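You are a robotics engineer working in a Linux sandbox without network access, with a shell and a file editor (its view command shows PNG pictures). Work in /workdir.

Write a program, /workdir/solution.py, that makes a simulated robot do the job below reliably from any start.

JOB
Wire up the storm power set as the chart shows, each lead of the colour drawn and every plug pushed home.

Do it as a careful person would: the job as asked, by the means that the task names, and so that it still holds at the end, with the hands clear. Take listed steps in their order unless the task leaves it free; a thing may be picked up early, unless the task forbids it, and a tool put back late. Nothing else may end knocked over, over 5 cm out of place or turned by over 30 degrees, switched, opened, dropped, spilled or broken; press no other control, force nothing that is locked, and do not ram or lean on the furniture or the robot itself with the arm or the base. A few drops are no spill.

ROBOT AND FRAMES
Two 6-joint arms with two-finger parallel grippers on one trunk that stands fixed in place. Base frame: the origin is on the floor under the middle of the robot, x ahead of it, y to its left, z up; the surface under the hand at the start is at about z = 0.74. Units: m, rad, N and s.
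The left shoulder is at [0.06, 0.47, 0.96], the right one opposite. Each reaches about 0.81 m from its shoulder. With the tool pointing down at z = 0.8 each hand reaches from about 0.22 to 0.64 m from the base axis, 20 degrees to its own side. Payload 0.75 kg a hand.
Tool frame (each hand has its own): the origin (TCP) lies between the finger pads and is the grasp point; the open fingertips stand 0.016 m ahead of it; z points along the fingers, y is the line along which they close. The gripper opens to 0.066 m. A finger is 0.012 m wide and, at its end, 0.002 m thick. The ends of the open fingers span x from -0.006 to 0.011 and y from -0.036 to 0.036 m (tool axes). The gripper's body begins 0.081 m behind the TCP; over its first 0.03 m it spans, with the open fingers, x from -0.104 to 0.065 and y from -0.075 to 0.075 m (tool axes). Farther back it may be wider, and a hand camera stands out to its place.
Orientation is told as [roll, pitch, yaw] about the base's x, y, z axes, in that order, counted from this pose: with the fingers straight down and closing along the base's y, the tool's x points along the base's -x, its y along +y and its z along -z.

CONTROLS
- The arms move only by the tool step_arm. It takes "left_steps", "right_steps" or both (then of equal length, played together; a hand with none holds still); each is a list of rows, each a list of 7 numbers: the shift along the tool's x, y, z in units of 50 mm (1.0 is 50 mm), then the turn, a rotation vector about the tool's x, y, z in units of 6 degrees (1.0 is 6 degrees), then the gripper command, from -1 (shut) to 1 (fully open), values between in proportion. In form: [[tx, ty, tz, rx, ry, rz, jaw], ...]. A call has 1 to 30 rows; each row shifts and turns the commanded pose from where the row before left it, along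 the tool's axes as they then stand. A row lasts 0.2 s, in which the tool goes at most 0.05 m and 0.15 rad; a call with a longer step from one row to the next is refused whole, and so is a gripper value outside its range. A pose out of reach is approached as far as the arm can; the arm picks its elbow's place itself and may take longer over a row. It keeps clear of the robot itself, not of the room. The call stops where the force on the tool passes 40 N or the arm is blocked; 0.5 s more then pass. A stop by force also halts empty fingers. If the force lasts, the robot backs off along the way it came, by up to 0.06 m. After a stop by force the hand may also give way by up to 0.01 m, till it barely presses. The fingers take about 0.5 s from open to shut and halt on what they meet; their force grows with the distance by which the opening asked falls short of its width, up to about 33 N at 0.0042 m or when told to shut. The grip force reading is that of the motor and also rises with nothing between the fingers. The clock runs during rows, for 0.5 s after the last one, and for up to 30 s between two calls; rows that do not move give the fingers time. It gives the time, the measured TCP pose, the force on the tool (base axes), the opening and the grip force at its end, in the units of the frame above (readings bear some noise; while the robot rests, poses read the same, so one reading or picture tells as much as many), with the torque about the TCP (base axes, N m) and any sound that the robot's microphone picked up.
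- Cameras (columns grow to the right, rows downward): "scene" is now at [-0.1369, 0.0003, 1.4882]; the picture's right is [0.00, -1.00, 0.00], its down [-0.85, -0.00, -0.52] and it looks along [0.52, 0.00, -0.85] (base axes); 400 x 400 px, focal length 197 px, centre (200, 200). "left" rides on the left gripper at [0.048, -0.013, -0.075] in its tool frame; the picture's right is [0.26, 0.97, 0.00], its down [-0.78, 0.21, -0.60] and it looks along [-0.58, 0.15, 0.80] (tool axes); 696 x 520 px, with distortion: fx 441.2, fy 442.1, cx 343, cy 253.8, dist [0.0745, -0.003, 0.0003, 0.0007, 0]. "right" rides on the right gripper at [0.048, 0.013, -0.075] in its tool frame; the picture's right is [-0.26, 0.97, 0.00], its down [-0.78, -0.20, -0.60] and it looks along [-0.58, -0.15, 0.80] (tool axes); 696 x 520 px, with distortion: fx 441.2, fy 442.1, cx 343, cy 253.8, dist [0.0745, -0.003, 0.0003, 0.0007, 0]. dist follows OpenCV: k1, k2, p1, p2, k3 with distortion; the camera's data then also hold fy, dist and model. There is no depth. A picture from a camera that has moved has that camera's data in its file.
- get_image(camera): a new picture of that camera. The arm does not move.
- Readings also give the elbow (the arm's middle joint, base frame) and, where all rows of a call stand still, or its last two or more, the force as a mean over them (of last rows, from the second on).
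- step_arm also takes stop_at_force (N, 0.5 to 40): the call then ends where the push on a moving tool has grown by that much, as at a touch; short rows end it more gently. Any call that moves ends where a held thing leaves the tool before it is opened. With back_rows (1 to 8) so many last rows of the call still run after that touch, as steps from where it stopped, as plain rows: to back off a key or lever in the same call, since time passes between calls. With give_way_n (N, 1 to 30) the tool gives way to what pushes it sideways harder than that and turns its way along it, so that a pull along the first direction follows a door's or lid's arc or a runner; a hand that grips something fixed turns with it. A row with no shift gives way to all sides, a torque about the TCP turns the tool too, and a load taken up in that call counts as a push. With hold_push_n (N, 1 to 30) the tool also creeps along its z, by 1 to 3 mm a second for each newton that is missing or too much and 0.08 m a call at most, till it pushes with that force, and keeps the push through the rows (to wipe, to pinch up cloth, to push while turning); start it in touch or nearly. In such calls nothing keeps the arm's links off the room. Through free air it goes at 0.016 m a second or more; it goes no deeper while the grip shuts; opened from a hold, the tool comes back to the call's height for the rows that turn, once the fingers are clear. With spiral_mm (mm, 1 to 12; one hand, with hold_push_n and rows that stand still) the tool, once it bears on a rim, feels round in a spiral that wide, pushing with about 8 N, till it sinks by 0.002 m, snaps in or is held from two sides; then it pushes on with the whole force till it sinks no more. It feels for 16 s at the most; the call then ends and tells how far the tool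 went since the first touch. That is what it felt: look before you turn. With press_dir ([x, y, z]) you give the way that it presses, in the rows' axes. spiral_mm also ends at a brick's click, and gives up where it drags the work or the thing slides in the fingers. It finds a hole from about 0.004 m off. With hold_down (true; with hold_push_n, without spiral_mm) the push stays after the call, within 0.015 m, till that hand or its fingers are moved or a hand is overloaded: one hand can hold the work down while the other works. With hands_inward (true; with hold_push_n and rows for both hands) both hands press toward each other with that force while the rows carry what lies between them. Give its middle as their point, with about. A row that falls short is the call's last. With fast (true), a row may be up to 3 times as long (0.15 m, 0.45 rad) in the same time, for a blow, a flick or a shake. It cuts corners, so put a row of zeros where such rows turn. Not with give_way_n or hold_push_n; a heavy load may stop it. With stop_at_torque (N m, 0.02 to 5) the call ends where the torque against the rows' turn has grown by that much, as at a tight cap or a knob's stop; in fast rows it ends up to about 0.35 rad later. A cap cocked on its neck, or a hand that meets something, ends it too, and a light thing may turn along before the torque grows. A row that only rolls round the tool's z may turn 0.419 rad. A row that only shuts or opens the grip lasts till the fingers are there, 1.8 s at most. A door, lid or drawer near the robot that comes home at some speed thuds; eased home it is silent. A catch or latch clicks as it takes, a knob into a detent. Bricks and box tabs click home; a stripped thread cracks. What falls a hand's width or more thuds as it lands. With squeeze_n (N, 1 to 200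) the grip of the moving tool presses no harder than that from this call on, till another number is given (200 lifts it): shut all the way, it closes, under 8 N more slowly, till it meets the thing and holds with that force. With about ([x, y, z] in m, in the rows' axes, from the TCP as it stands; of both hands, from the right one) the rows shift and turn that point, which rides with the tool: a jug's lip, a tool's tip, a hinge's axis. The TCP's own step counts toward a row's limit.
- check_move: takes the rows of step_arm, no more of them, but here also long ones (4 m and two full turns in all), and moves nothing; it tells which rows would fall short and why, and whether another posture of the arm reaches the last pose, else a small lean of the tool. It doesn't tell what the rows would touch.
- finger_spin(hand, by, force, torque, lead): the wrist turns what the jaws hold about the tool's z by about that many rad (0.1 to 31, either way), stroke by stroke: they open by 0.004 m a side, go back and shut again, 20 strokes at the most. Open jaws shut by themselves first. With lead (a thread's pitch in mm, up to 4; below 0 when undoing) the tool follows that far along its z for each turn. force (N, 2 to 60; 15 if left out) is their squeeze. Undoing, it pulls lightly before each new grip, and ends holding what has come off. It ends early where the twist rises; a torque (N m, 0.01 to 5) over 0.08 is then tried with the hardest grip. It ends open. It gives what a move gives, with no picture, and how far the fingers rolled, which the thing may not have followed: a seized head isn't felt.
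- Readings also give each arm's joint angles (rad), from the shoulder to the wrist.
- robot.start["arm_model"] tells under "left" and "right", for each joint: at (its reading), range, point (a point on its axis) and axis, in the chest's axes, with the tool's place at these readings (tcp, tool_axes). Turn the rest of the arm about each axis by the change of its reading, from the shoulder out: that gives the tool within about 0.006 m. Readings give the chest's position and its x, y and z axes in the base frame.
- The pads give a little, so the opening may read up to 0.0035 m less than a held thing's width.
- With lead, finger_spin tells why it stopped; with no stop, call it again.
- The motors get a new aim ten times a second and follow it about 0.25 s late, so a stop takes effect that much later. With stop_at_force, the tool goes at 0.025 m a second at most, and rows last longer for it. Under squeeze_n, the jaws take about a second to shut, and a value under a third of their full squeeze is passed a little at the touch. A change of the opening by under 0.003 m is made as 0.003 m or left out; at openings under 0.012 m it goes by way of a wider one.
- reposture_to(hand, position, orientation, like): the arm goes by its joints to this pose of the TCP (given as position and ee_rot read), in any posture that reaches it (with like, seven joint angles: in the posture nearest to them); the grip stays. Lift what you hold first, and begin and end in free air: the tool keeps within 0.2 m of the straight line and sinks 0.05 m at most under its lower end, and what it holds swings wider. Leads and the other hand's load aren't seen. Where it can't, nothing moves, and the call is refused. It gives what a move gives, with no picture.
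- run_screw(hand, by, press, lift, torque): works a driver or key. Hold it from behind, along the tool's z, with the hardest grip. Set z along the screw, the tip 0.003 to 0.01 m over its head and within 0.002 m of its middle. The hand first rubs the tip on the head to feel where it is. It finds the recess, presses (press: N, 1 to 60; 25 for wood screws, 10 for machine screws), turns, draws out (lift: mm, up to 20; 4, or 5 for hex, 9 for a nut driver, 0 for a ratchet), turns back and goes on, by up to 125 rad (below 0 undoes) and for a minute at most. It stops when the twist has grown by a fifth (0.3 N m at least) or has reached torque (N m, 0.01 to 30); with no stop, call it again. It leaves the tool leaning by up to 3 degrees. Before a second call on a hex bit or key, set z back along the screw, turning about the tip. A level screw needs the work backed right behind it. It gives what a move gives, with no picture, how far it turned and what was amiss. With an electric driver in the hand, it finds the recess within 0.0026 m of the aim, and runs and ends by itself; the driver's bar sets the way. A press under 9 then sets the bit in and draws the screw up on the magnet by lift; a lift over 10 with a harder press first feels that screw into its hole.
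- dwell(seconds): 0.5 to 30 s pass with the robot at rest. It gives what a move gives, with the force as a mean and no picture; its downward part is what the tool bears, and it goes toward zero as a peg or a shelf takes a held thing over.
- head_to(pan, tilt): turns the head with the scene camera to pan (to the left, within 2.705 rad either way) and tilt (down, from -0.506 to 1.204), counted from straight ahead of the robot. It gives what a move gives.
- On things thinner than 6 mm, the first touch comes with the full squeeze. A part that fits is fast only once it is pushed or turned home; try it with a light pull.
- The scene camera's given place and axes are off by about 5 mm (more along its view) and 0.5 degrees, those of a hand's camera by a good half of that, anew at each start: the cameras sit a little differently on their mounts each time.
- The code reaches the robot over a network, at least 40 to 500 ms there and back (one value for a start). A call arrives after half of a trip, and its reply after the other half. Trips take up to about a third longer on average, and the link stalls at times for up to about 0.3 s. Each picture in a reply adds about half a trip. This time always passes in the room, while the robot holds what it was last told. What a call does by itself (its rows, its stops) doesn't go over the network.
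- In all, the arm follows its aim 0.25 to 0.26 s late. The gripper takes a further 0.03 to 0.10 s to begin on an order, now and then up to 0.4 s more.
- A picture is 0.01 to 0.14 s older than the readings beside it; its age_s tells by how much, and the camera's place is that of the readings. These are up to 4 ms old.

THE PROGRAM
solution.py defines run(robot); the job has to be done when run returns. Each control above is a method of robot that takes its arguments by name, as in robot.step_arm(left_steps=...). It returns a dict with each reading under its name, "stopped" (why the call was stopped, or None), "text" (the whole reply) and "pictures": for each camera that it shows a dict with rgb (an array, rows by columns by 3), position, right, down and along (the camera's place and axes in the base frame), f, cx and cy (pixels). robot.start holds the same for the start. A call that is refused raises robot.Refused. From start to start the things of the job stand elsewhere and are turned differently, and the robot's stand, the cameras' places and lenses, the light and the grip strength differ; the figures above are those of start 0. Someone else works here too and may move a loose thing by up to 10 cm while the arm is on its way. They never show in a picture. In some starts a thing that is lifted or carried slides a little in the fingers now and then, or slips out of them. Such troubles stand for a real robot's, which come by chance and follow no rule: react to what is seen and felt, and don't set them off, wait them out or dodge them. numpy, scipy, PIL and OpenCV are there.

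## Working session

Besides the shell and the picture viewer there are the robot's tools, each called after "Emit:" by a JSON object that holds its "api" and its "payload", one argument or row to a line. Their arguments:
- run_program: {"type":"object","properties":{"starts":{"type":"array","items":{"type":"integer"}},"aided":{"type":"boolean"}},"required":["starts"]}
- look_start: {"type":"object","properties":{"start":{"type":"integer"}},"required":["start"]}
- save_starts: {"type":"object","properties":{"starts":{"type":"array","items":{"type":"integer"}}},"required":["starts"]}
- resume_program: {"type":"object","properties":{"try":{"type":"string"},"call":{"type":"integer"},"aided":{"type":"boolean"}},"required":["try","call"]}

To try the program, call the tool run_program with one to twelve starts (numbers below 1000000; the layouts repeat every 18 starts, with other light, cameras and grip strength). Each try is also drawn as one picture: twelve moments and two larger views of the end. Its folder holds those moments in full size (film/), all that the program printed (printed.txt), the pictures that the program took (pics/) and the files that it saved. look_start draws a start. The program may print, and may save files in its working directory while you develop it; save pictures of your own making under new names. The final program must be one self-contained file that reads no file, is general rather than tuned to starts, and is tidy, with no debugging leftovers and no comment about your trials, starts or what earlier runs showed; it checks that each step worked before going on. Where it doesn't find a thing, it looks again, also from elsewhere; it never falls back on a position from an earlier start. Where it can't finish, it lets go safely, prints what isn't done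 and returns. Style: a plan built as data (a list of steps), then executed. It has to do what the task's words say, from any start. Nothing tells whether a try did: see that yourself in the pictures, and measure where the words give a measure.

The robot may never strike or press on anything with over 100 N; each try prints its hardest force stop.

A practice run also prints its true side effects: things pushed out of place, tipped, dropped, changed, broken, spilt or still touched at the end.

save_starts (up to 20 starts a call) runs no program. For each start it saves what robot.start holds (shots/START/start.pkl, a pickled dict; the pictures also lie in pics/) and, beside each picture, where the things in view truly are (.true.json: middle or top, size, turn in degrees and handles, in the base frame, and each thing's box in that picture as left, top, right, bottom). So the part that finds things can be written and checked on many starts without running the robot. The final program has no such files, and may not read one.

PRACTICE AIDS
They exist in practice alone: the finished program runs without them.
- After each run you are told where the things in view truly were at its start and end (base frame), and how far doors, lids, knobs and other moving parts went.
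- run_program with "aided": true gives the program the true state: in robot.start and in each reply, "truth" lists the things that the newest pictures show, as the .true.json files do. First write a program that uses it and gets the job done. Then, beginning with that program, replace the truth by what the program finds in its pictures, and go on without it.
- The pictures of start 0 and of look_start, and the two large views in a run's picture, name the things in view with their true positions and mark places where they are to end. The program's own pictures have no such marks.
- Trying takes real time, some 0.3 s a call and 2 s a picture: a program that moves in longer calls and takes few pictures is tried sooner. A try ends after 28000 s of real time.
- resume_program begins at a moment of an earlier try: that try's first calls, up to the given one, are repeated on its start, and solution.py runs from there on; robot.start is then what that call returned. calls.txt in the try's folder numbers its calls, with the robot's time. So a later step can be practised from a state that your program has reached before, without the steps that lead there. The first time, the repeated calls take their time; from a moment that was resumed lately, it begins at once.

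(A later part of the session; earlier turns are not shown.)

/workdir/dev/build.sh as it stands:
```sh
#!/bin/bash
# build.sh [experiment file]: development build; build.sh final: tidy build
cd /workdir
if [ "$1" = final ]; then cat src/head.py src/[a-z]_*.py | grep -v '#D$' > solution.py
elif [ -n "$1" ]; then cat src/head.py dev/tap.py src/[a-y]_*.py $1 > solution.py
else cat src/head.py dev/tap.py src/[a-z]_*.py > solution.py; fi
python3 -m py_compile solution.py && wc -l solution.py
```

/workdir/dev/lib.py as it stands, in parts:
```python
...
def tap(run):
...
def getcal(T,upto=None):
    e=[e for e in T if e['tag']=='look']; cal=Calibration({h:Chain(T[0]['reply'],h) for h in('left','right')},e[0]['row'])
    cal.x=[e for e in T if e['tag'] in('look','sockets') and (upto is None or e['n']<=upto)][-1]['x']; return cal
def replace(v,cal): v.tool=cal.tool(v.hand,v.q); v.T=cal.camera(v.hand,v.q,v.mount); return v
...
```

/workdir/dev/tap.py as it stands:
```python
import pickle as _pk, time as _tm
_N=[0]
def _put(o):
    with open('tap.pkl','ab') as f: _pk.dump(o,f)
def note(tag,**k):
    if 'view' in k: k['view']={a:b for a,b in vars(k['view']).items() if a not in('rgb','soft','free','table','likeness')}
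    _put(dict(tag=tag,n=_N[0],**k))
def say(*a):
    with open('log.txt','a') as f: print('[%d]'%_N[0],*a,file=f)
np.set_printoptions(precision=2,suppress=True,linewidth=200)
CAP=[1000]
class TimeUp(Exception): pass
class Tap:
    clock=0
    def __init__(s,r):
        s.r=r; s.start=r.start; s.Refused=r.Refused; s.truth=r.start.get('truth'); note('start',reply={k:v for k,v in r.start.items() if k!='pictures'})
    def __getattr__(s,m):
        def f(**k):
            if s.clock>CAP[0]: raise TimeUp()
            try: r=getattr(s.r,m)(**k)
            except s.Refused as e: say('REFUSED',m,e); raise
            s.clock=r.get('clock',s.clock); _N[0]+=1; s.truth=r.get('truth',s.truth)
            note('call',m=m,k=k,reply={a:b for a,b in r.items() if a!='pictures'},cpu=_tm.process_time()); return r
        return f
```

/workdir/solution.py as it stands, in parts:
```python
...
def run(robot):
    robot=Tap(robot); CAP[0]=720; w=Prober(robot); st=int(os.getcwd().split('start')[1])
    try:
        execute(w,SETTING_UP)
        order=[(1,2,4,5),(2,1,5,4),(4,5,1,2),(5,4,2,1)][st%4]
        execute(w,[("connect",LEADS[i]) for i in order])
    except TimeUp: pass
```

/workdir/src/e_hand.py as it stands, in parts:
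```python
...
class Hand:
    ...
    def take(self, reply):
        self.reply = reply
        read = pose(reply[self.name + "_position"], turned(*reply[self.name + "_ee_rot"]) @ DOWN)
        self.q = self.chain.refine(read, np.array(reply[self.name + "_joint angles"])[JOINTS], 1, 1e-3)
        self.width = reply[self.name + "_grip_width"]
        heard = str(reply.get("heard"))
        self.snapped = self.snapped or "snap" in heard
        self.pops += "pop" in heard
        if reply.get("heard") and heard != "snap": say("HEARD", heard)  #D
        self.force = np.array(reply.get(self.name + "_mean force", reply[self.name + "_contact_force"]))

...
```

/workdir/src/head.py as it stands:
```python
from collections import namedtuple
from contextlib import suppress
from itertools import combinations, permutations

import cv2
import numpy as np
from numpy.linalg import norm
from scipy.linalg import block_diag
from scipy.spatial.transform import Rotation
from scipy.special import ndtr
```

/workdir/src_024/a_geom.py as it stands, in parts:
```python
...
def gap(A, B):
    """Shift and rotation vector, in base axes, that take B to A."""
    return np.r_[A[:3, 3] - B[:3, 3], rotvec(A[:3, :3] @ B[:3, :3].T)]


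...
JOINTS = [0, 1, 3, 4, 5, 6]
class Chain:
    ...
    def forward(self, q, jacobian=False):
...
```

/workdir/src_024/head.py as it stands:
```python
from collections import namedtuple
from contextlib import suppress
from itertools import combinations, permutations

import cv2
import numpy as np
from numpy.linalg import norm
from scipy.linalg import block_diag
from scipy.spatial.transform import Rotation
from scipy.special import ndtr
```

Emit:
{"api": "run_program", "payload": {
  "starts": [0,1,2,3,12,5,6,7],
  "aided": true
}}

```text
start 0: the program crashed; ended at 0 s after 0 calls; force stops 0; side effects: none; picture: runs/026_start0/film.png
truly, at the start (base frame, m): red lead middle [0.294, 0.379, 0.742]; red plug middle [0.364, 0.257, 0.746], turned -160.0 degrees; red plug middle [0.319, 0.241, 0.746], turned -160.0 degrees; green lead middle [0.433, -0.106, 0.746]; green plug middle [0.434, 0.009, 0.746], turned -13.0 degrees; green plug middle [0.481, -0.002, 0.746], turned -13.0 degrees; black lead middle [0.476, 0.289, 0.742]; black plug middle [0.473, 0.145, 0.746], turned 159.0 degrees; black plug middle [0.428, 0.163, 0.746], turned 159.0 degrees; red lead middle [0.52, -0.404, 0.742]; red plug middle [0.479, -0.285, 0.746], turned 30.0 degrees; red plug middle [0.521, -0.26, 0.746], turned 30.0 degrees; white lead middle [0.4, -0.034, 0.742]; white plug middle [0.463, -0.133, 0.746], turned -159.0 degrees; white plug middle [0.418, -0.15, 0.746], turned -160.0 degrees; black lead middle [0.352, -0.366, 0.742]
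truly, at the end (base frame, m): red lead middle [0.294, 0.379, 0.742]; red plug middle [0.364, 0.257, 0.746], turned -160.0 degrees; red plug middle [0.319, 0.241, 0.746], turned -160.0 degrees; green lead middle [0.433, -0.106, 0.746]; green plug middle [0.434, 0.009, 0.746], turned -13.0 degrees; green plug middle [0.481, -0.002, 0.746], turned -13.0 degrees; black lead middle [0.476, 0.289, 0.742]; black plug middle [0.473, 0.145, 0.746], turned 159.0 degrees; black plug middle [0.428, 0.163, 0.746], turned 159.0 degrees; red lead middle [0.52, -0.404, 0.742]; red plug middle [0.479, -0.285, 0.746], turned 30.0 degrees; red plug middle [0.521, -0.26, 0.746], turned 30.0 degrees; white lead middle [0.4, -0.034, 0.742]; white plug middle [0.463, -0.133, 0.746], turned -159.0 degrees; white plug middle [0.418, -0.15, 0.746], turned -160.0 degrees; black lead middle [0.352, -0.366, 0.742]
Traceback (most recent call last):
  File "solution.py", line 1597, in run
    execute(w,SETTING_UP)
    ^^^^^^^
NameError: name 'execute' is not defined

start 1: the program crashed; ended at 0 s after 0 calls; force stops 0; side effects: none; picture: runs/026_start1/film.png
truly, at the start (base frame, m): red lead middle [0.257, 0.387, 0.742]; red plug middle [0.326, 0.264, 0.746], turned -161.0 degrees; red plug middle [0.28, 0.249, 0.746], turned -161.0 degrees; green lead middle [0.297, -0.097, 0.742]; green plug middle [0.336, 0.014, 0.746], turned -7.0 degrees; black lead middle [0.393, 0.376, 0.742]; black plug middle [0.419, 0.238, 0.746], turned -179.0 degrees; black plug middle [0.371, 0.237, 0.746], turned -179.0 degrees; red lead middle [0.398, -0.321, 0.742]; red plug middle [0.391, -0.182, 0.746], turned -7.0 degrees; red plug middle [0.438, -0.187, 0.746], turned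 -7.0 degrees; white lead middle [0.454, 0.128, 0.742]; white plug middle [0.444, 0.009, 0.746], turned 158.0 degrees; white plug middle [0.399, 0.027, 0.746], turned 158.0 degrees; black lead middle [0.239, -0.284, 0.742]; wiring chart middle [0.724, -0.111, 0.918], turned -75.0 degrees
truly, at the end (base frame, m): red lead middle [0.257, 0.387, 0.742]; red plug middle [0.326, 0.264, 0.746], turned -161.0 degrees; red plug middle [0.28, 0.249, 0.746], turned -161.0 degrees; green lead middle [0.297, -0.097, 0.742]; green plug middle [0.336, 0.014, 0.746], turned -7.0 degrees; black lead middle [0.393, 0.376, 0.742]; black plug middle [0.419, 0.238, 0.746], turned -179.0 degrees; black plug middle [0.371, 0.237, 0.746], turned -179.0 degrees; red lead middle [0.398, -0.321, 0.742]; red plug middle [0.391, -0.182, 0.746], turned -7.0 degrees; red plug middle [0.438, -0.187, 0.746], turned -7.0 degrees; white lead middle [0.454, 0.128, 0.742]; white plug middle [0.444, 0.009, 0.746], turned 158.0 degrees; white plug middle [0.399, 0.027, 0.746], turned 158.0 degrees; black lead middle [0.239, -0.284, 0.742]; wiring chart middle [0.724, -0.111, 0.918], turned -75.0 degrees
Traceback (most recent call last):
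  File "solution.py", line 1597, in run
    execute(w,SETTING_UP)
    ^^^^^^^
NameError: name 'execute' is not defined

start 2: the program crashed; ended at 0 s after 0 calls; force stops 0; side effects: none; picture: runs/026_start2/film.png
truly, at the start (base frame, m): red lead middle [0.328, 0.359, 0.743]; red plug middle [0.356, 0.221, 0.746], turned -176.0 degrees; red plug middle [0.307, 0.22, 0.746], turned -180.0 degrees; green lead middle [0.319, -0.009, 0.742]; green plug middle [0.331, 0.107, 0.746], turned -18.0 degrees; green plug middle [0.377, 0.093, 0.746], turned -18.0 degrees; black lead middle [0.37, 0.348, 0.743]; black plug middle [0.448, 0.243, 0.746], turned -166.0 degrees; black plug middle [0.414, 0.207, 0.746], turned -152.0 degrees; red lead middle [0.49, -0.242, 0.742]; red plug middle [0.441, -0.111, 0.746], turned 11.0 degrees; red plug middle [0.488, -0.102, 0.746], turned 11.0 degrees; white lead middle [0.511, 0.125, 0.742]; white plug middle [0.493, 0.006, 0.746], turned 142.0 degrees; white plug middle [0.455, 0.035, 0.746], turned 142.0 degrees; black lead middle [0.328, -0.282, 0.742]
truly, at the end (base frame, m): red lead middle [0.328, 0.359, 0.743]; red plug middle [0.356, 0.221, 0.746], turned -176.0 degrees; red plug middle [0.307, 0.22, 0.746], turned -180.0 degrees; green lead middle [0.319, -0.009, 0.742]; green plug middle [0.331, 0.107, 0.746], turned -18.0 degrees; green plug middle [0.377, 0.093, 0.746], turned -18.0 degrees; black lead middle [0.37, 0.348, 0.743]; black plug middle [0.448, 0.243, 0.746], turned -166.0 degrees; black plug middle [0.414, 0.207, 0.746], turned -152.0 degrees; red lead middle [0.49, -0.242, 0.742]; red plug middle [0.441, -0.111, 0.746], turned 11.0 degrees; red plug middle [0.488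, -0.102, 0.746], turned 11.0 degrees; white lead middle [0.511, 0.125, 0.742]; white plug middle [0.493, 0.006, 0.746], turned 142.0 degrees; white plug middle [0.455, 0.035, 0.746], turned 142.0 degrees; black lead middle [0.328, -0.282, 0.742]
Traceback (most recent call last):
  File "solution.py", line 1597, in run
    execute(w,SETTING_UP)
    ^^^^^^^
NameError: name 'execute' is not defined

start 3: the program crashed; ended at 0 s after 0 calls; force stops 0; side effects: none; picture: runs/026_start3/film.png
truly, at the start (base frame, m): red lead middle [0.242, 0.313, 0.742]; red plug middle [0.297, 0.185, 0.746], turned -167.0 degrees; red plug middle [0.25, 0.174, 0.746], turned -167.0 degrees; green lead middle [0.286, -0.044, 0.742]; black lead middle [0.331, 0.303, 0.742]; black plug middle [0.39, 0.175, 0.746], turned -165.0 degrees; black plug middle [0.343, 0.163, 0.746], turned -165.0 degrees; red lead middle [0.461, -0.455, 0.742]; red plug middle [0.46, -0.312, 0.746], turned 29.0 degrees; white lead middle [0.404, -0.037, 0.742]; white plug middle [0.449, -0.146, 0.746], turned -169.0 degrees; white plug middle [0.402, -0.154, 0.746], turned -169.0 degrees; black lead middle [0.328, -0.44, 0.742]; black plug middle [0.289, -0.306, 0.746], turned 6.0 degrees; black plug middle [0.337, -0.3, 0.746], turned 6.0 degrees; wiring chart middle [0.723, 0.01, 0.918], turned -97.0 degrees
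truly, at the end (base frame, m): red lead middle [0.242, 0.313, 0.742]; red plug middle [0.297, 0.185, 0.746], turned -167.0 degrees; red plug middle [0.25, 0.174, 0.746], turned -167.0 degrees; green lead middle [0.286, -0.044, 0.742]; black lead middle [0.331, 0.303, 0.742]; black plug middle [0.39, 0.175, 0.746], turned -165.0 degrees; black plug middle [0.343, 0.163, 0.746], turned -165.0 degrees; red lead middle [0.461, -0.455, 0.742]; red plug middle [0.46, -0.312, 0.746], turned 29.0 degrees; white lead middle [0.404, -0.037, 0.742]; white plug middle [0.449, -0.146, 0.746], turned -169.0 degrees; white plug middle [0.402, -0.154, 0.746], turned -169.0 degrees; black lead middle [0.328, -0.44, 0.742]; black plug middle [0.289, -0.306, 0.746], turned 6.0 degrees; black plug middle [0.337, -0.3, 0.746], turned 6.0 degrees; wiring chart middle [0.723, 0.01, 0.918], turned -97.0 degrees
Traceback (most recent call last):
  File "solution.py", line 1597, in run
    execute(w,SETTING_UP)
    ^^^^^^^
NameError: name 'execute' is not defined

start 12: the program crashed; ended at 0 s after 0 calls; force stops 0; side effects: none; picture: runs/026_start12/film.png
truly, at the start (base frame, m): red lead middle [0.288, 0.216, 0.742]; red plug middle [0.343, 0.087, 0.746], turned -167.0 degrees; green lead middle [0.365, -0.155, 0.742]; green plug middle [0.358, -0.038, 0.746], turned 15.0 degrees; black lead middle [0.367, 0.248, 0.742]; black plug middle [0.461, 0.144, 0.746], turned -147.0 degrees; black plug middle [0.421, 0.118, 0.746], turned -148.0 degrees; red lead middle [0.435, -0.474, 0.742]; red plug middle [0.409, -0.336, 0.746], turned 1.0 degrees; red plug middle [0.457, -0.335, 0.746], turned 1.0 degrees; white lead middle [0.436, -0.106, 0.742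]; white plug middle [0.482, -0.214, 0.746], turned -169.0 degrees; white plug middle [0.435, -0.223, 0.746], turned -169.0 degrees; black lead middle [0.306, -0.394, 0.742]; black plug middle [0.291, -0.255, 0.746], turned -4.0 degrees; black plug middle [0.339, -0.258, 0.746], turned -4.0 degrees
truly, at the end (base frame, m): red lead middle [0.288, 0.216, 0.742]; red plug middle [0.343, 0.087, 0.746], turned -167.0 degrees; green lead middle [0.365, -0.155, 0.742]; green plug middle [0.358, -0.038, 0.746], turned 15.0 degrees; black lead middle [0.367, 0.248, 0.742]; black plug middle [0.461, 0.144, 0.746], turned -147.0 degrees; black plug middle [0.421, 0.118, 0.746], turned -148.0 degrees; red lead middle [0.435, -0.474, 0.742]; red plug middle [0.409, -0.336, 0.746], turned 1.0 degrees; red plug middle [0.457, -0.335, 0.746], turned 1.0 degrees; white lead middle [0.436, -0.106, 0.742]; white plug middle [0.482, -0.214, 0.746], turned -169.0 degrees; white plug middle [0.435, -0.223, 0.746], turned -169.0 degrees; black lead middle [0.306, -0.394, 0.742]; black plug middle [0.291, -0.255, 0.746], turned -4.0 degrees; black plug middle [0.339, -0.258, 0.746], turned -4.0 degrees
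Traceback (most recent call last):
  File "solution.py", line 1597, in run
    execute(w,SETTING_UP)
    ^^^^^^^
NameError: name 'execute' is not defined

start 5: the program crashed; ended at 0 s after 0 calls; force stops 0; side effects: none; picture: runs/026_start5/film.png
truly, at the start (base frame, m): red lead middle [0.241, 0.261, 0.742]; red plug middle [0.287, 0.128, 0.746], turned -171.0 degrees; red plug middle [0.239, 0.121, 0.746], turned -171.0 degrees; green lead middle [0.309, -0.08, 0.742]; green plug middle [0.274, 0.032, 0.746], turned 6.0 degrees; black lead middle [0.387, 0.335, 0.742]; black plug middle [0.457, 0.214, 0.746], turned -160.0 degrees; black plug middle [0.412, 0.197, 0.746], turned -160.0 degrees; red lead middle [0.451, -0.356, 0.743]; red plug middle [0.41, -0.227, 0.746], turned 13.0 degrees; red plug middle [0.457, -0.216, 0.746], turned 13.0 degrees; white lead middle [0.449, 0.095, 0.742]; white plug middle [0.43, -0.023, 0.746], turned 154.0 degrees; white plug middle [0.387, -0.002, 0.746], turned 154.0 degrees; black lead middle [0.4, -0.331, 0.742]; black plug middle [0.298, -0.234, 0.746], turned 36.0 degrees
truly, at the end (base frame, m): red lead middle [0.241, 0.261, 0.742]; red plug middle [0.287, 0.128, 0.746], turned -171.0 degrees; red plug middle [0.239, 0.121, 0.746], turned -171.0 degrees; green lead middle [0.309, -0.08, 0.742]; green plug middle [0.274, 0.032, 0.746], turned 6.0 degrees; black lead middle [0.387, 0.335, 0.742]; black plug middle [0.457, 0.214, 0.746], turned -160.0 degrees; black plug middle [0.412, 0.197, 0.746], turned -160.0 degrees; red lead middle [0.451, -0.356, 0.743]; red plug middle [0.41, -0.227, 0.746], turned 13.0 degrees; red plug middle [0.457, -0.216, 0.746], turned 13.0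 degrees; white lead middle [0.449, 0.095, 0.742]; white plug middle [0.43, -0.023, 0.746], turned 154.0 degrees; white plug middle [0.387, -0.002, 0.746], turned 154.0 degrees; black lead middle [0.4, -0.331, 0.742]; black plug middle [0.298, -0.234, 0.746], turned 36.0 degrees
Traceback (most recent call last):
  File "solution.py", line 1597, in run
    execute(w,SETTING_UP)
    ^^^^^^^
NameError: name 'execute' is not defined

start 6: the program crashed; ended at 0 s after 0 calls; force stops 0; side effects: none; picture: runs/026_start6/film.png
truly, at the start (base frame, m): red lead middle [0.252, 0.21, 0.743]; red plug middle [0.294, 0.075, 0.747], turned -174.0 degrees; red plug middle [0.244, 0.072, 0.746], turned -172.0 degrees; green lead middle [0.303, -0.244, 0.758]; green plug middle [0.372, -0.155, 0.746], turned -3.0 degrees; black lead middle [0.306, 0.139, 0.742]; black plug middle [0.395, 0.03, 0.746], turned -150.0 degrees; black plug middle [0.353, 0.007, 0.746], turned -151.0 degrees; red lead middle [0.437, -0.495, 0.742]; red plug middle [0.408, -0.355, 0.746], turned 33.0 degrees; white lead middle [0.438, -0.145, 0.742]; black lead middle [0.267, -0.452, 0.742]; black plug middle [0.265, -0.312, 0.746], turned -9.0 degrees; wiring chart middle [0.771, -0.17, 0.918], turned -87.0 degrees
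truly, at the end (base frame, m): red lead middle [0.252, 0.21, 0.743]; red plug middle [0.294, 0.075, 0.747], turned -174.0 degrees; red plug middle [0.244, 0.072, 0.746], turned -172.0 degrees; green lead middle [0.303, -0.244, 0.758]; green plug middle [0.372, -0.155, 0.746], turned -3.0 degrees; black lead middle [0.306, 0.139, 0.742]; black plug middle [0.395, 0.03, 0.746], turned -150.0 degrees; black plug middle [0.353, 0.007, 0.746], turned -151.0 degrees; red lead middle [0.437, -0.495, 0.742]; red plug middle [0.408, -0.355, 0.746], turned 33.0 degrees; white lead middle [0.438, -0.145, 0.742]; black lead middle [0.267, -0.452, 0.742]; black plug middle [0.265, -0.312, 0.746], turned -9.0 degrees; wiring chart middle [0.771, -0.17, 0.918], turned -87.0 degrees
Traceback (most recent call last):
  File "solution.py", line 1597, in run
    execute(w,SETTING_UP)
    ^^^^^^^
NameError: name 'execute' is not defined

start 7: the program crashed; ended at 0 s after 0 calls; force stops 0; side effects: none; picture: runs/026_start7/film.png
truly, at the start (base frame, m): red lead middle [0.351, 0.31, 0.742]; red plug middle [0.363, 0.17, 0.746], turned 175.0 degrees; red plug middle [0.315, 0.174, 0.746], turned 175.0 degrees; green lead middle [0.287, -0.149, 0.742]; green plug middle [0.303, -0.033, 0.746], turned -20.0 degrees; green plug middle [0.348, -0.05, 0.746], turned -20.0 degrees; black lead middle [0.479, 0.287, 0.742]; black plug middle [0.469, 0.147, 0.746], turned 166.0 degrees; black plug middle [0.422, 0.159, 0.746], turned 166.0 degrees; red lead middle [0.476, -0.31, 0.742]; red plug middle [0.436, -0.181, 0.746], turned 17.0 degrees; red plug middle [0.482, -0.167, 0.746], turned 17.0 degrees; white lead middle [0.509, 0.03, 0.742]; white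 plug middle [0.496, -0.09, 0.746], turned 149.0 degrees; white plug middle [0.455, -0.064, 0.746], turned 149.0 degrees; black lead middle [0.36, -0.38, 0.742]
truly, at the end (base frame, m): red lead middle [0.351, 0.31, 0.742]; red plug middle [0.363, 0.17, 0.746], turned 175.0 degrees; red plug middle [0.315, 0.174, 0.746], turned 175.0 degrees; green lead middle [0.287, -0.149, 0.742]; green plug middle [0.303, -0.033, 0.746], turned -20.0 degrees; green plug middle [0.348, -0.05, 0.746], turned -20.0 degrees; black lead middle [0.479, 0.287, 0.742]; black plug middle [0.469, 0.147, 0.746], turned 166.0 degrees; black plug middle [0.422, 0.159, 0.746], turned 166.0 degrees; red lead middle [0.476, -0.31, 0.742]; red plug middle [0.436, -0.181, 0.746], turned 17.0 degrees; red plug middle [0.482, -0.167, 0.746], turned 17.0 degrees; white lead middle [0.509, 0.03, 0.742]; white plug middle [0.496, -0.09, 0.746], turned 149.0 degrees; white plug middle [0.455, -0.064, 0.746], turned 149.0 degrees; black lead middle [0.36, -0.38, 0.742]
Traceback (most recent call last):
  File "solution.py", line 1597, in run
    execute(w,SETTING_UP)
    ^^^^^^^
NameError: name 'execute' is not defined
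```

```bash
cd /workdir; cat > dev/names.py <<'E'
# undefined globals, unknown self./hand. attributes, unused functions
import ast,builtins,symtable,sys,re
src=open('/workdir/solution.py').read(); top=symtable.symtable(src,'s','exec')
known={s.get_name() for s in top.get_symbols() if s.is_assigned() or s.is_imported() or s.is_namespace()}|set(dir(builtins))
def walk(t):
    for s in t.get_symbols():
        if s.is_global() and s.is_referenced() and s.get_name() not in known: print('UNDEFINED',s.get_name(),'in',t.get_name())
    for c in t.get_children(): walk(c)
walk(top)
tree=ast.parse(src); defs={n.name for n in ast.walk(tree) if isinstance(n,ast.FunctionDef)}
attrs=defs|{n.attr for n in ast.walk(tree) if isinstance(n,ast.Attribute) and isinstance(n.ctx,ast.Store)}|{n.id for c in ast.walk(tree) if isinstance(c,ast.ClassDef) for a in c.body if isinstance(a,ast.Assign) for n in ast.walk(a) if isinstance(n,ast.Name)}
for n in ast.walk(tree):
    if isinstance(n,ast.Attribute) and isinstance(n.value,ast.Name) and n.value.id in('self','hand','view','wirer') and n.attr not in attrs: print('NO ATTR',n.value.id,n.attr,n.lineno)
for d in sorted(defs|(known-set(dir(builtins)))):
    if len(re.findall(r'\b'+d+r'\b',src))==1 and not d.startswith('_') and d!='run': print('unused',d)
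E
sed -i 's/src\/\[a-y\]_\*.py \$1/src\/[a-z]_*.py $1/; s/&& wc -l solution.py/\&\& python3 dev\/names.py \&\& wc -l solution.py/' dev/build.sh; dev/build.sh dev/e9.py
```

```text
1622 solution.py
```

```bash
cd /workdir; sed -i 's/CAP\[0\]=720/CAP[0]=175/' solution.py
```

```text
(no output)
```

Emit:
{"api": "run_program", "payload": {
  "starts": [2],
  "aided": true
}}

```text
start 2: the program ran to its end; ended at 176 s after 88 calls; force stops 0; side effects: st lead red1 a is still touched; picture: runs/027_start2/film.png
truly, at the start (base frame, m): red lead middle [0.328, 0.359, 0.743]; red plug middle [0.356, 0.221, 0.746], turned -176.0 degrees; red plug middle [0.307, 0.22, 0.746], turned -180.0 degrees; green lead middle [0.319, -0.009, 0.742]; green plug middle [0.331, 0.107, 0.746], turned -18.0 degrees; green plug middle [0.377, 0.093, 0.746], turned -18.0 degrees; black lead middle [0.37, 0.348, 0.743]; black plug middle [0.448, 0.243, 0.746], turned -166.0 degrees; black plug middle [0.414, 0.207, 0.746], turned -152.0 degrees; red lead middle [0.49, -0.242, 0.742]; red plug middle [0.441, -0.111, 0.746], turned 11.0 degrees; red plug middle [0.488, -0.102, 0.746], turned 11.0 degrees; white lead middle [0.511, 0.125, 0.742]; white plug middle [0.493, 0.006, 0.746], turned 142.0 degrees; white plug middle [0.455, 0.035, 0.746], turned 142.0 degrees; black lead middle [0.328, -0.282, 0.742]
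truly, at the end (base frame, m): red lead middle [0.34, 0.407, 0.747]; red plug middle [0.519, 0.454, 0.78], turned -90.0 degrees; green lead middle [0.319, -0.009, 0.742]; black lead middle [0.404, 0.377, 0.745]; red lead middle [0.49, -0.242, 0.742]; white lead middle [0.511, 0.125, 0.742]; black lead middle [0.328, -0.282, 0.742]
```

```bash
cd /workdir; cut -c1-150 runs/027_start2/log.txt | sed 's/  */ /g' | tail -n +6 | head -75
```

```text
[39] ##### connect [Lead(colour='red', ends=('SUN+', 'solar +'))] 94.9
[39] choose [('0.95 0.0', 'banana', array([-186., 174.]), 'solar +'), ('0.94 0.0', 'banana', array([-235., 174.]), 'SUN+')]
[39] ===== solar +
[42] near left [0.35 0. 0. ] banana 0.92 moved 5 turn 0.01 [-190.45 176.02 -31.93] -86.0
[43] lower [0.21 2.25 0.3 ]
[44] lower [ 0.75 -1.18 1. ]
[45] lower [ 1.29 0.19 -1.08]
[46] lower [ 0.47 -0.65 0.45]
[46] down [ 0.47 -0.65 0.45 -0.97 -1.41 -0.01] [-3.5 2.1 2.1]
[47] gentle 12.4 9.5
[48] width 12.4 ['banana'] 9.2
[50] held 0.78 [-1.79 -0.57 0.22] [ 0.5 -0.4 0.65] w 12.4
[50] for solar + cost 0.00 roll 0.00
[52] at -42.0 [-42.67 -1.52 -1.38] [-4.4 1. 2.3]
[54] held 0.81 [ 0.29 -0.26 1.81] [ 0.1 -2.3 0.17] w 12.4
[54] socket 0.96 [-1.75 0.21 -0.67] [0.18 0.02 0.08]
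[54] at -29.0 [-26.96 -0.69 2. ] [-5.1 0.7 1. ]
[56] held 0.82 [-0.21 -0.38 0.07] [-0.12 -0.19 0.11] w 12.4
[56] socket 0.95 [-0.03 -0.51 0.15] [0.15 0.02 0.08]
[56] at -17.0 [-17.43 -2.13 -1. ] [-4.5 -0.2 1.7]
[57] at -11.0 [-10.8 -1.83 -0.06] [-5.7 0.3 1.1]
[58] at -7.0 [-6.85 -0.97 -0.26] [-5. -0.2 1.3]
[59] at -4.0 [-3.64 0.19 -1. ] [-5.8 -0.1 0.9]
[60] at -2.0 [-2.2 -1.04 0.05] [-3.8 -0.3 1.9]
[62] push 0 [ 0.07 -1.86 0.72] [-0.3 -0.24 -0.39] [-5.65 -0.01 1.96] False
[63] push 0 [ 0.21 -2.02 -0.77] [-0.3 0.11 -0.38] [-12.26 -0.14 2.9 ] False
[64] push 0 [ 0.45 -1.98 -1.2 ] [-0.3 0.34 -0.37] [-13.91 -0.04 3.5 ] False
[65] push 0 [ 0.32 -2.13 -2.22] [-0.27 0.57 -0.35] [-14.95 0.02 3.15] False
[66] probe solar + 0 [-0.95 -0.51] 0.3
[69] held 0.82 [-0.36 0.09 1. ] [ 0.32 -2.32 0.24] w 12.4
[69] socket 0.96 [-1.63 0.03 -0.99] [0.18 0.02 0.1 ]
[69] at -17.0 [-15.81 1.36 2.33] [-5.1 0.9 1.7]
[70] at -11.0 [-10.03 2.11 -0.81] [-5.6 -0.1 1.6]
[71] at -7.0 [-7.66 1.2 -1.4 ] [-4.5 0.2 1.3]
[72] at -4.0 [-3.91 1.74 -2.19] [-6.8 -0.4 1.9]
[73] at -2.0 [-0.91 1.95 -1.26] [-5.7 0.5 1. ]
[74] push 0 [0.61 0.28 0.33] [ 0.11 0.04 -0.06] [-6.25 -0.06 0.89] False
[75] push 2 [ 1.54 -0.68 1.19] [ 0.11 -0.08 -0.18] [-6.79 -0.13 2.23] False
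[76] push 2 [ 1.93 -0.77 1.39] [ 0.11 -0.08 -0.18] [-8.25 -0.49 3.37] False
[77] push 5 [ 4.45 -1.1 1.76] [ 0.04 -0.25 -0.3 ] [-9.46 -0.19 2.21] False
[78] push 5 [ 5.94 -1.06 1.43] [ 0.08 -0.19 -0.29] [-12.21 -0.26 3.28] False
[78] probe solar + 1 [ 1.26 -1.33] 5.9
[81] held 0.81 [ 0.03 -0.1 0.67] [ 0.23 -0.5 0.04] w 12.4
[81] socket 0.96 [-1.49 0.12 -0.58] [0.18 0.02 0.11]
[81] at -17.0 [-15.72 -0.55 2.5 ] [-5.4 0.6 0.9]
[82] at -11.0 [-10.77 -0.48 0.97] [-5.5 -0.4 0.7]
[83] at -7.0 [-7.3 1.92 0.69] [-5.4 -0.1 0.8]
[84] at -4.0 [-3.6 0.41 1.23] [-6.2 0.6 0.8]
[85] at -2.0 [-1.49 0.44 2.38] [-5.5 0.4 1.1]
[86] push 0 [ 0.59 -1.61 -0.17] [ 0.01 0.11 -0.18] [-5.67 0.02 0.74] False
[87] push 4 [ 0.99 -1.61 0.03] [ 0.01 0.11 -0.18] [-6.77 0.52 0.1 ] False
[88] push 7 [ 1.16 -1. -0.33] [ 0.01 0.22 -0.17] [-7.43 0.76 -0.45] False
```

```bash
cd /workdir/dev; cat > t51.py <<'E'
from lib import *
run=sys.argv[1].replace('s','_start'); T=tap(run); cal=getcal(T); lo,hi=map(int,sys.argv[2].split('-')); prev=None
for e in T:
    if lo<=e['n']<=hi and e['tag']=='follow':
        ch=cal.chains[e['hand']]; c=[c for c in T if c['n']==e['n'] and c['tag']=='call'][0]
        f=lambda v:' '.join('%5.1f'%x for x in v*1e3)
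        if prev is not None: print(e['n'],len(c['k'][e['hand']+'_steps']),''.join('+' if w>0 else '-' for w in e['way']),'|want',f(e['path'][-1]-prev['q']),'|daim',f(e['aim']-prev['aim']),'|dq',f(e['q']-prev['q']),'|lag',f(e['aim']-e['q']))
        prev=e
E
python3 t51.py 027s2 52-86
```

```text
53 3 -+--++ |want  -1.3  26.5 -53.8  -7.7  25.5   1.4 |daim  -6.2  26.7 -53.3  -3.9  32.2  -1.0 |dq   0.2  26.2 -52.9 -26.0  24.4  22.0 |lag  -2.0  -3.9 -16.0   3.6   4.6  -2.2
55 3 -+-++- |want  -4.8  35.6 -75.2  32.8  79.9 -37.7 |daim  -3.3  35.4 -74.9  30.3  79.6 -36.1 |dq  -0.4  35.9 -73.2  27.1  76.6 -24.1 |lag  -4.9  -4.5 -17.8   6.7   7.5 -14.1
57 2 -+-++- |want  -4.8  13.8 -30.8   7.3  21.2 -15.6 |daim  -3.5  13.9 -30.2   5.6  20.2 -11.5 |dq  -2.8  13.2 -31.8   5.9  22.9 -17.5 |lag  -5.6  -3.8 -16.2   6.4   4.9  -8.1
58 3 -+-+++ |want  -2.4   9.6 -16.0   2.1   6.4   0.8 |daim  -1.8   9.3 -16.3   1.7   6.9   5.2 |dq  -1.3   8.6 -14.0  -3.2   2.4   6.4 |lag  -6.1  -3.0 -18.5  11.3   9.3  -9.3
59 3 -+-++- |want  -1.4   7.7 -14.8   5.9  10.0  -6.4 |daim  -1.1   7.4 -14.2   0.5   8.8  -9.8 |dq  -3.0  10.5 -19.6   1.6  16.1  -5.1 |lag  -4.2  -6.2 -13.1  10.3   2.1 -14.0
60 3 ++-+-- |want   1.4   1.7  -3.8   4.7  -2.0  -1.9 |daim   5.7   2.5  -5.3   3.4  -7.2  -1.5 |dq   1.9  -0.4  -2.2   1.4  -2.4  -5.3 |lag  -0.4  -3.3 -16.2  12.2  -2.6 -10.2
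67 4 +-+--+ |want   2.2 -55.5 107.7  -2.0 -51.2  11.3 |daim   2.3 -91.6 123.2  -6.0 -51.4  15.3 |dq   0.6 -61.1 104.7   9.3 -47.1   2.3 |lag   1.4 -33.9   2.3  -3.1  -6.9   2.8
68 3 -+--+- |want  -6.5  34.2 -49.7  -3.8  19.8  -5.8 |daim -12.8  62.8 -67.7   7.5  30.9 -19.8 |dq  -8.1  29.5 -48.7   4.1  22.3 -15.1 |lag  -3.4  -0.5 -16.7   0.3   1.6  -1.9
70 3 -+--++ |want   0.7  29.7 -56.2  -1.6  68.0   2.5 |daim   0.2  28.3 -55.9   0.8  68.7   4.7 |dq  -0.2  30.2 -58.9  -4.0  68.7  10.5 |lag  -3.0  -2.4 -13.7   5.1   1.6  -7.7
71 3 -+-++- |want   0.6   8.6 -14.6   2.9   7.4  -8.8 |daim  -0.3   8.7 -15.4   5.1   7.6 -11.4 |dq   0.3   6.6  -9.4   4.5   1.9 -12.4 |lag  -3.5  -0.3 -19.7   5.7   7.4  -6.6
72 3 -+--++ |want   0.1   8.8 -18.2  -1.4  11.7   3.1 |daim  -0.2   8.2 -16.6  -3.9  10.1   7.0 |dq  -0.5  12.0 -21.4  -2.3  15.4   6.7 |lag  -3.3  -4.1 -14.9   4.1   2.0  -6.3
73 3 -+-++- |want   0.4   1.5  -5.5   1.1   0.4  -3.9 |daim  -0.2   2.4  -6.5   3.9   1.6  -7.8 |dq  -0.6   4.4 -12.3  -0.3   6.8  -0.2 |lag  -2.9  -6.1  -9.1   8.3  -3.2 -13.9
79 4 --+--+ |want   3.1 -61.4 117.8  -1.5 -58.9   1.4 |daim   2.1 -94.7 130.7  -6.0 -64.0   7.5 |dq   2.3 -65.0 120.7  -4.0 -66.4   3.2 |lag  -3.1 -35.7   1.0   6.4  -0.8  -9.6
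80 3 ++-++- |want   2.0  23.2 -57.4   3.1  42.5  -1.5 |daim   6.0  53.8 -69.4   3.6  41.9  -4.6 |dq   4.6  21.9 -54.1  -1.9  38.1   1.6 |lag  -1.7  -3.8 -14.3  11.8   3.0 -15.8
82 3 -+-++- |want  -3.7  16.8 -29.9   6.8  24.1  -5.8 |daim  -7.8  16.4 -28.9   5.3  22.8  -2.8 |dq  -3.1  17.5 -29.5  13.5  21.6  -7.8 |lag  -6.3  -5.0 -13.7   3.6   4.2 -10.8
83 3 -+--++ |want  -1.0   8.4 -17.7  -6.3  10.7   1.3 |daim  -0.8   8.6 -17.6  -7.3   9.9   5.7 |dq  -5.6   9.0 -16.6  -0.2   9.8  -7.1 |lag  -1.4  -5.4 -14.7  -3.5   4.4   2.0
84 3 ++--++ |want   4.4   6.3 -14.1  -5.8   7.0   7.8 |daim   7.8   6.4 -13.8  -4.0   6.8  -0.5 |dq   2.3   6.8 -14.7   1.9   6.0  -6.1 |lag   4.1  -5.8 -13.8  -9.4   5.2   7.6
85 2 ++--++ |want   2.0   4.1  -8.2  -7.5   5.2  13.6 |daim   1.4   4.3  -8.3  -5.2   4.9   9.4 |dq   4.5   1.2  -6.1 -19.9   1.4  19.7 |lag   1.0  -2.7 -16.0   5.4   8.6  -2.7
```

```bash
cd /workdir/dev; cat > t52.py <<'E'
from lib import *
T=tap('025_start12'); X=[e for e in T if e['tag']=='x']
for t in 'ABCDEFGH':
    g=np.array([e['g'] for e in X if e['t']==t])
    print(t,'sd',g[2:].std(0),'sd diff',np.diff(g[2:],axis=0).std(0)); 
    if t in 'ADH': print('   y',' '.join('%.1f'%v for v in g[:,1]),'\n   z',' '.join('%.1f'%v for v in g[:,2]))
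E
python3 t52.py; python3 - <<'E'
import pickle
f=open('/workdir/runs/027_start2/tap.pkl','rb')
while True:
    e=pickle.load(f)
    if e['tag']=='call' and e['n'] in(47,48,49,60,73,83,85): print(e['n'],[[round(x,3) for x in r] for r in e['k']['left_steps']],{k:v for k,v in e['k'].items() if k!='left_steps'},e['reply']['left_finger_force'],e['reply']['clock'])
    if e['n']>85: break
E
```

```text
A sd [0.51 0.43 0.33 0.59 0.81 0.65] sd diff [0.49 0.31 0.46 0.76 1.24 1.03]
   y -2.3 -1.9 -2.3 -1.5 -1.5 -1.6 -1.5 -1.8 -2.0 -1.7 -1.4 -1.2 -0.7 -0.8 
   z -5.1 -4.7 -4.8 -4.2 -4.1 -4.2 -3.7 -4.7 -4.3 -4.4 -4.8 -4.8 -4.2 -4.2
B sd [0.6  0.47 0.44 1.41 1.22 0.49] sd diff [0.42 0.46 0.53 1.2  0.89 0.39]
C sd [0.52 0.47 0.46 0.84 1.05 0.88] sd diff [0.39 0.55 0.61 0.93 1.22 0.96]
D sd [0.31 0.47 0.35 0.8  0.56 0.42] sd diff [0.38 0.47 0.57 1.53 0.92 0.51]
   y -2.5 -2.6 -3.0 -2.2 -1.8 -2.3 -1.5 -2.2 -1.7 -1.8 -1.9 -1.5 -1.3 -1.3 
   z -2.8 -2.7 -2.5 -2.9 -2.4 -3.0 -2.5 -3.0 -2.2 -2.5 -1.8 -2.6 -2.0 -2.4
E sd [0.49 0.19 0.2  0.84 0.46 0.58] sd diff [0.07 0.07 0.06 0.49 0.27 0.59]
F sd [0.43 0.48 0.45 1.41 1.5  0.97] sd diff [0.49 0.62 0.73 1.48 1.44 0.88]
G sd [0.45 0.91 0.36 0.88 1.02 0.52] sd diff [0.28 0.52 0.57 1.19 1.11 0.65]
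H sd [0.42 0.28 0.31 0.6  0.9  0.2 ] sd diff [0.14 0.04 0.39 0.61 0.99 0.2 ]
   y -3.5 -3.3 -3.4 -3.3 -3.2 -3.1 -3.0 -3.0 -2.9 -2.8 -2.7 -2.6 -2.5 -2.5 
   z -1.7 -1.5 -1.1 -1.0 -0.9 -0.8 -0.9 -0.8 -0.6 -0.3 -1.5 -1.4 -1.2 -1.0
47 [[0, 0, 0, 0, 0, 0, -0.788], [0, 0, 0, 0, 0, 0, -0.788], [0, 0, 0, 0, 0, 0, -0.788]] {'squeeze_n': 10} 9.5 116.5
48 [[0, 0, 0, 0, 0, 0, -0.788], [0, 0, 0, 0, 0, 0, -0.788], [0, 0, 0, 0, 0, 0, -0.788]] {'squeeze_n': 200} 9.2 117.9
49 [[-0.08, 0.024, -0.171, -0.092, -0.126, 0.048, -0.788], [0.004, -0.008, -0.397, 0.014, 0.005, -0.012, -0.788], [0.005, -0.011, -0.397, 0.014, 0.004, -0.011, -0.788], [0.005, -0.012, -0.397, 0.014, 0.004, -0.01, -0.788], [0.004, -0.012, -0.397, 0.014, 0.004, -0.008, -0.788], [0, 0, 0, 0, 0, 0, -0.788]] {} 9.3 120.0
60 [[-0.026, -0.039, 0.003, 0.011, -0.054, 0.046, -0.788], [-0.033, -0.023, 0.003, 0.025, -0.038, -0.009, -0.788], [0, 0, 0, 0, 0, 0, -0.788]] {} 10.0 136.8
73 [[0.001, -0.0, 0.004, 0.011, 0.011, 0.01, -0.788], [-0.041, -0.008, -0.005, 0.009, -0.034, 0.032, -0.788], [0, 0, 0, 0, 0, 0, -0.788]] {} 9.8 154.0
83 [[-0.001, 0.0, 0.002, -0.004, -0.004, -0.032, -0.788], [-0.076, 0.015, 0.013, -0.031, 0.012, 0.033, -0.788], [0, 0, 0, 0, 0, 0, -0.788]] {} 9.3 168.5
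85 [[-0.033, -0.004, 0.009, -0.021, 0.006, -0.034, -0.788], [0, 0, 0, 0, 0, 0, -0.788]] {} 9.2 171.3
```

```bash
cd /workdir/dev; cat > t53.py <<'E'
from lib import *
run=sys.argv[1].replace('s','_start'); T=tap(run); cal=getcal(T); lo,hi=map(int,sys.argv[2].split('-')); prev=None
f=lambda v:' '.join('%5.1f'%x for x in v*1e3)
for e in T:
    if lo<=e['n']<=hi and e['tag']=='follow':
        h=e['hand']; ch=cal.chains[h]; c=[c for c in T if c['n']==e['n'] and c['tag']=='call'][0]; raw=np.array(c['reply'][h+'_joint angles'])[JOINTS]
        print(e['n'],'q-raw',f(e['q']-raw),'| read-fk(raw)',f(np.array(c['reply'][h+'_position'])-ch.forward(raw)[:3,3]),'| aim-read',f(gap(ch.forward(e['aim']),ch.forward(e['q']))))
E
python3 t53.py 027s2 52-86
```

```text
52 q-raw  -1.9  -0.8   2.9   2.0  -1.8  -0.9 | read-fk(raw)  -0.8   0.7  -0.3 | aim-read   7.9  -1.0   6.0   3.1 -23.4   0.4
53 q-raw  -1.7   0.4   1.0   1.9  -0.4  -2.0 | read-fk(raw)  -0.4   0.6  -0.4 | aim-read   6.5   0.4   5.5  -1.9 -15.3   2.8
55 q-raw  -0.1   0.4   0.9   0.1  -0.8  -0.1 | read-fk(raw)  -0.3   0.0  -0.3 | aim-read   6.7   1.4   6.1  -0.5 -14.7  -3.5
57 q-raw  -0.9  -0.4   2.0  -1.0  -2.0   1.4 | read-fk(raw)  -0.4   0.5  -0.2 | aim-read   6.4   1.7   5.6  -2.3 -15.0   2.6
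58 q-raw  -0.1  -0.8   2.1  -2.2  -3.5   0.8 | read-fk(raw)  -0.0   0.2   0.0 | aim-read   6.4   1.6   5.7  -5.1 -12.1   5.5
59 q-raw  -0.1  -1.3   1.5  -0.6  -2.5   1.7 | read-fk(raw)   0.1   0.1   0.3 | aim-read   6.0   0.8   6.2  -3.2 -17.2  -1.6
60 q-raw  -1.2  -1.7   1.3   0.8  -1.9  -0.6 | read-fk(raw)   0.1   0.5   0.5 | aim-read   7.6  -1.1   6.0  -5.8 -22.0  -0.4
67 q-raw  -0.6   0.2   0.9  -0.9  -2.0  -0.3 | read-fk(raw)  -0.0   0.3  -0.2 | aim-read   5.6  -0.5  14.3  -0.0 -38.5  -1.0
68 q-raw  -0.7   0.7   1.3   0.2  -0.6   0.6 | read-fk(raw)  -0.5   0.3  -0.6 | aim-read   6.7   1.3   4.5   0.0 -15.6   1.8
70 q-raw  -0.9  -1.1   1.4  -0.8  -0.9   1.1 | read-fk(raw)  -0.2   0.5   0.2 | aim-read   5.7   0.7   4.6  -1.7 -14.5  -0.8
71 q-raw  -0.7   0.5   1.0   0.7  -1.0   0.6 | read-fk(raw)  -0.3   0.2  -0.4 | aim-read   6.7   0.9   4.9  -2.5 -12.6   1.2
72 q-raw  -1.1   0.4   2.6   1.4  -1.6   0.3 | read-fk(raw)  -0.8   0.4  -0.8 | aim-read   6.4   1.0   5.7  -1.6 -17.0   0.2
73 q-raw  -1.7  -0.2   0.2   1.1   0.3  -1.9 | read-fk(raw)  -0.1   0.7   0.0 | aim-read   5.3   0.4   5.3  -2.4 -18.5  -4.5
79 q-raw  -0.4  -1.2   2.9  -0.9  -2.2  -0.6 | read-fk(raw)  -0.6   0.3  -0.1 | aim-read   5.4   0.7  15.1  -2.3 -35.6  -1.4
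80 q-raw  -1.7  -0.3   0.8   0.2  -0.0   0.9 | read-fk(raw)  -0.3   0.7  -0.1 | aim-read   5.9  -0.5   5.3  -4.2 -15.1  -5.0
82 q-raw  -0.8   0.2   2.3  -0.3  -1.4   0.1 | read-fk(raw)  -0.7   0.4  -0.6 | aim-read   5.7   2.3   5.6  -0.1 -14.6  -1.6
83 q-raw  -1.5   0.3   1.7  -0.4  -1.6   0.0 | read-fk(raw)  -0.4   0.7  -0.5 | aim-read   6.0   0.9   6.1   1.6 -15.7   0.8
84 q-raw  -1.2   0.1   1.0   0.4  -1.7  -0.1 | read-fk(raw)  -0.1   0.5  -0.2 | aim-read   5.5  -1.1   6.0   4.2 -14.4  -3.5
85 q-raw   0.3  -0.8   1.9  -0.5  -1.2  -0.4 | read-fk(raw)  -0.4  -0.1  -0.1 | aim-read   5.2  -1.1   5.0  -3.4  -9.9   0.1
```

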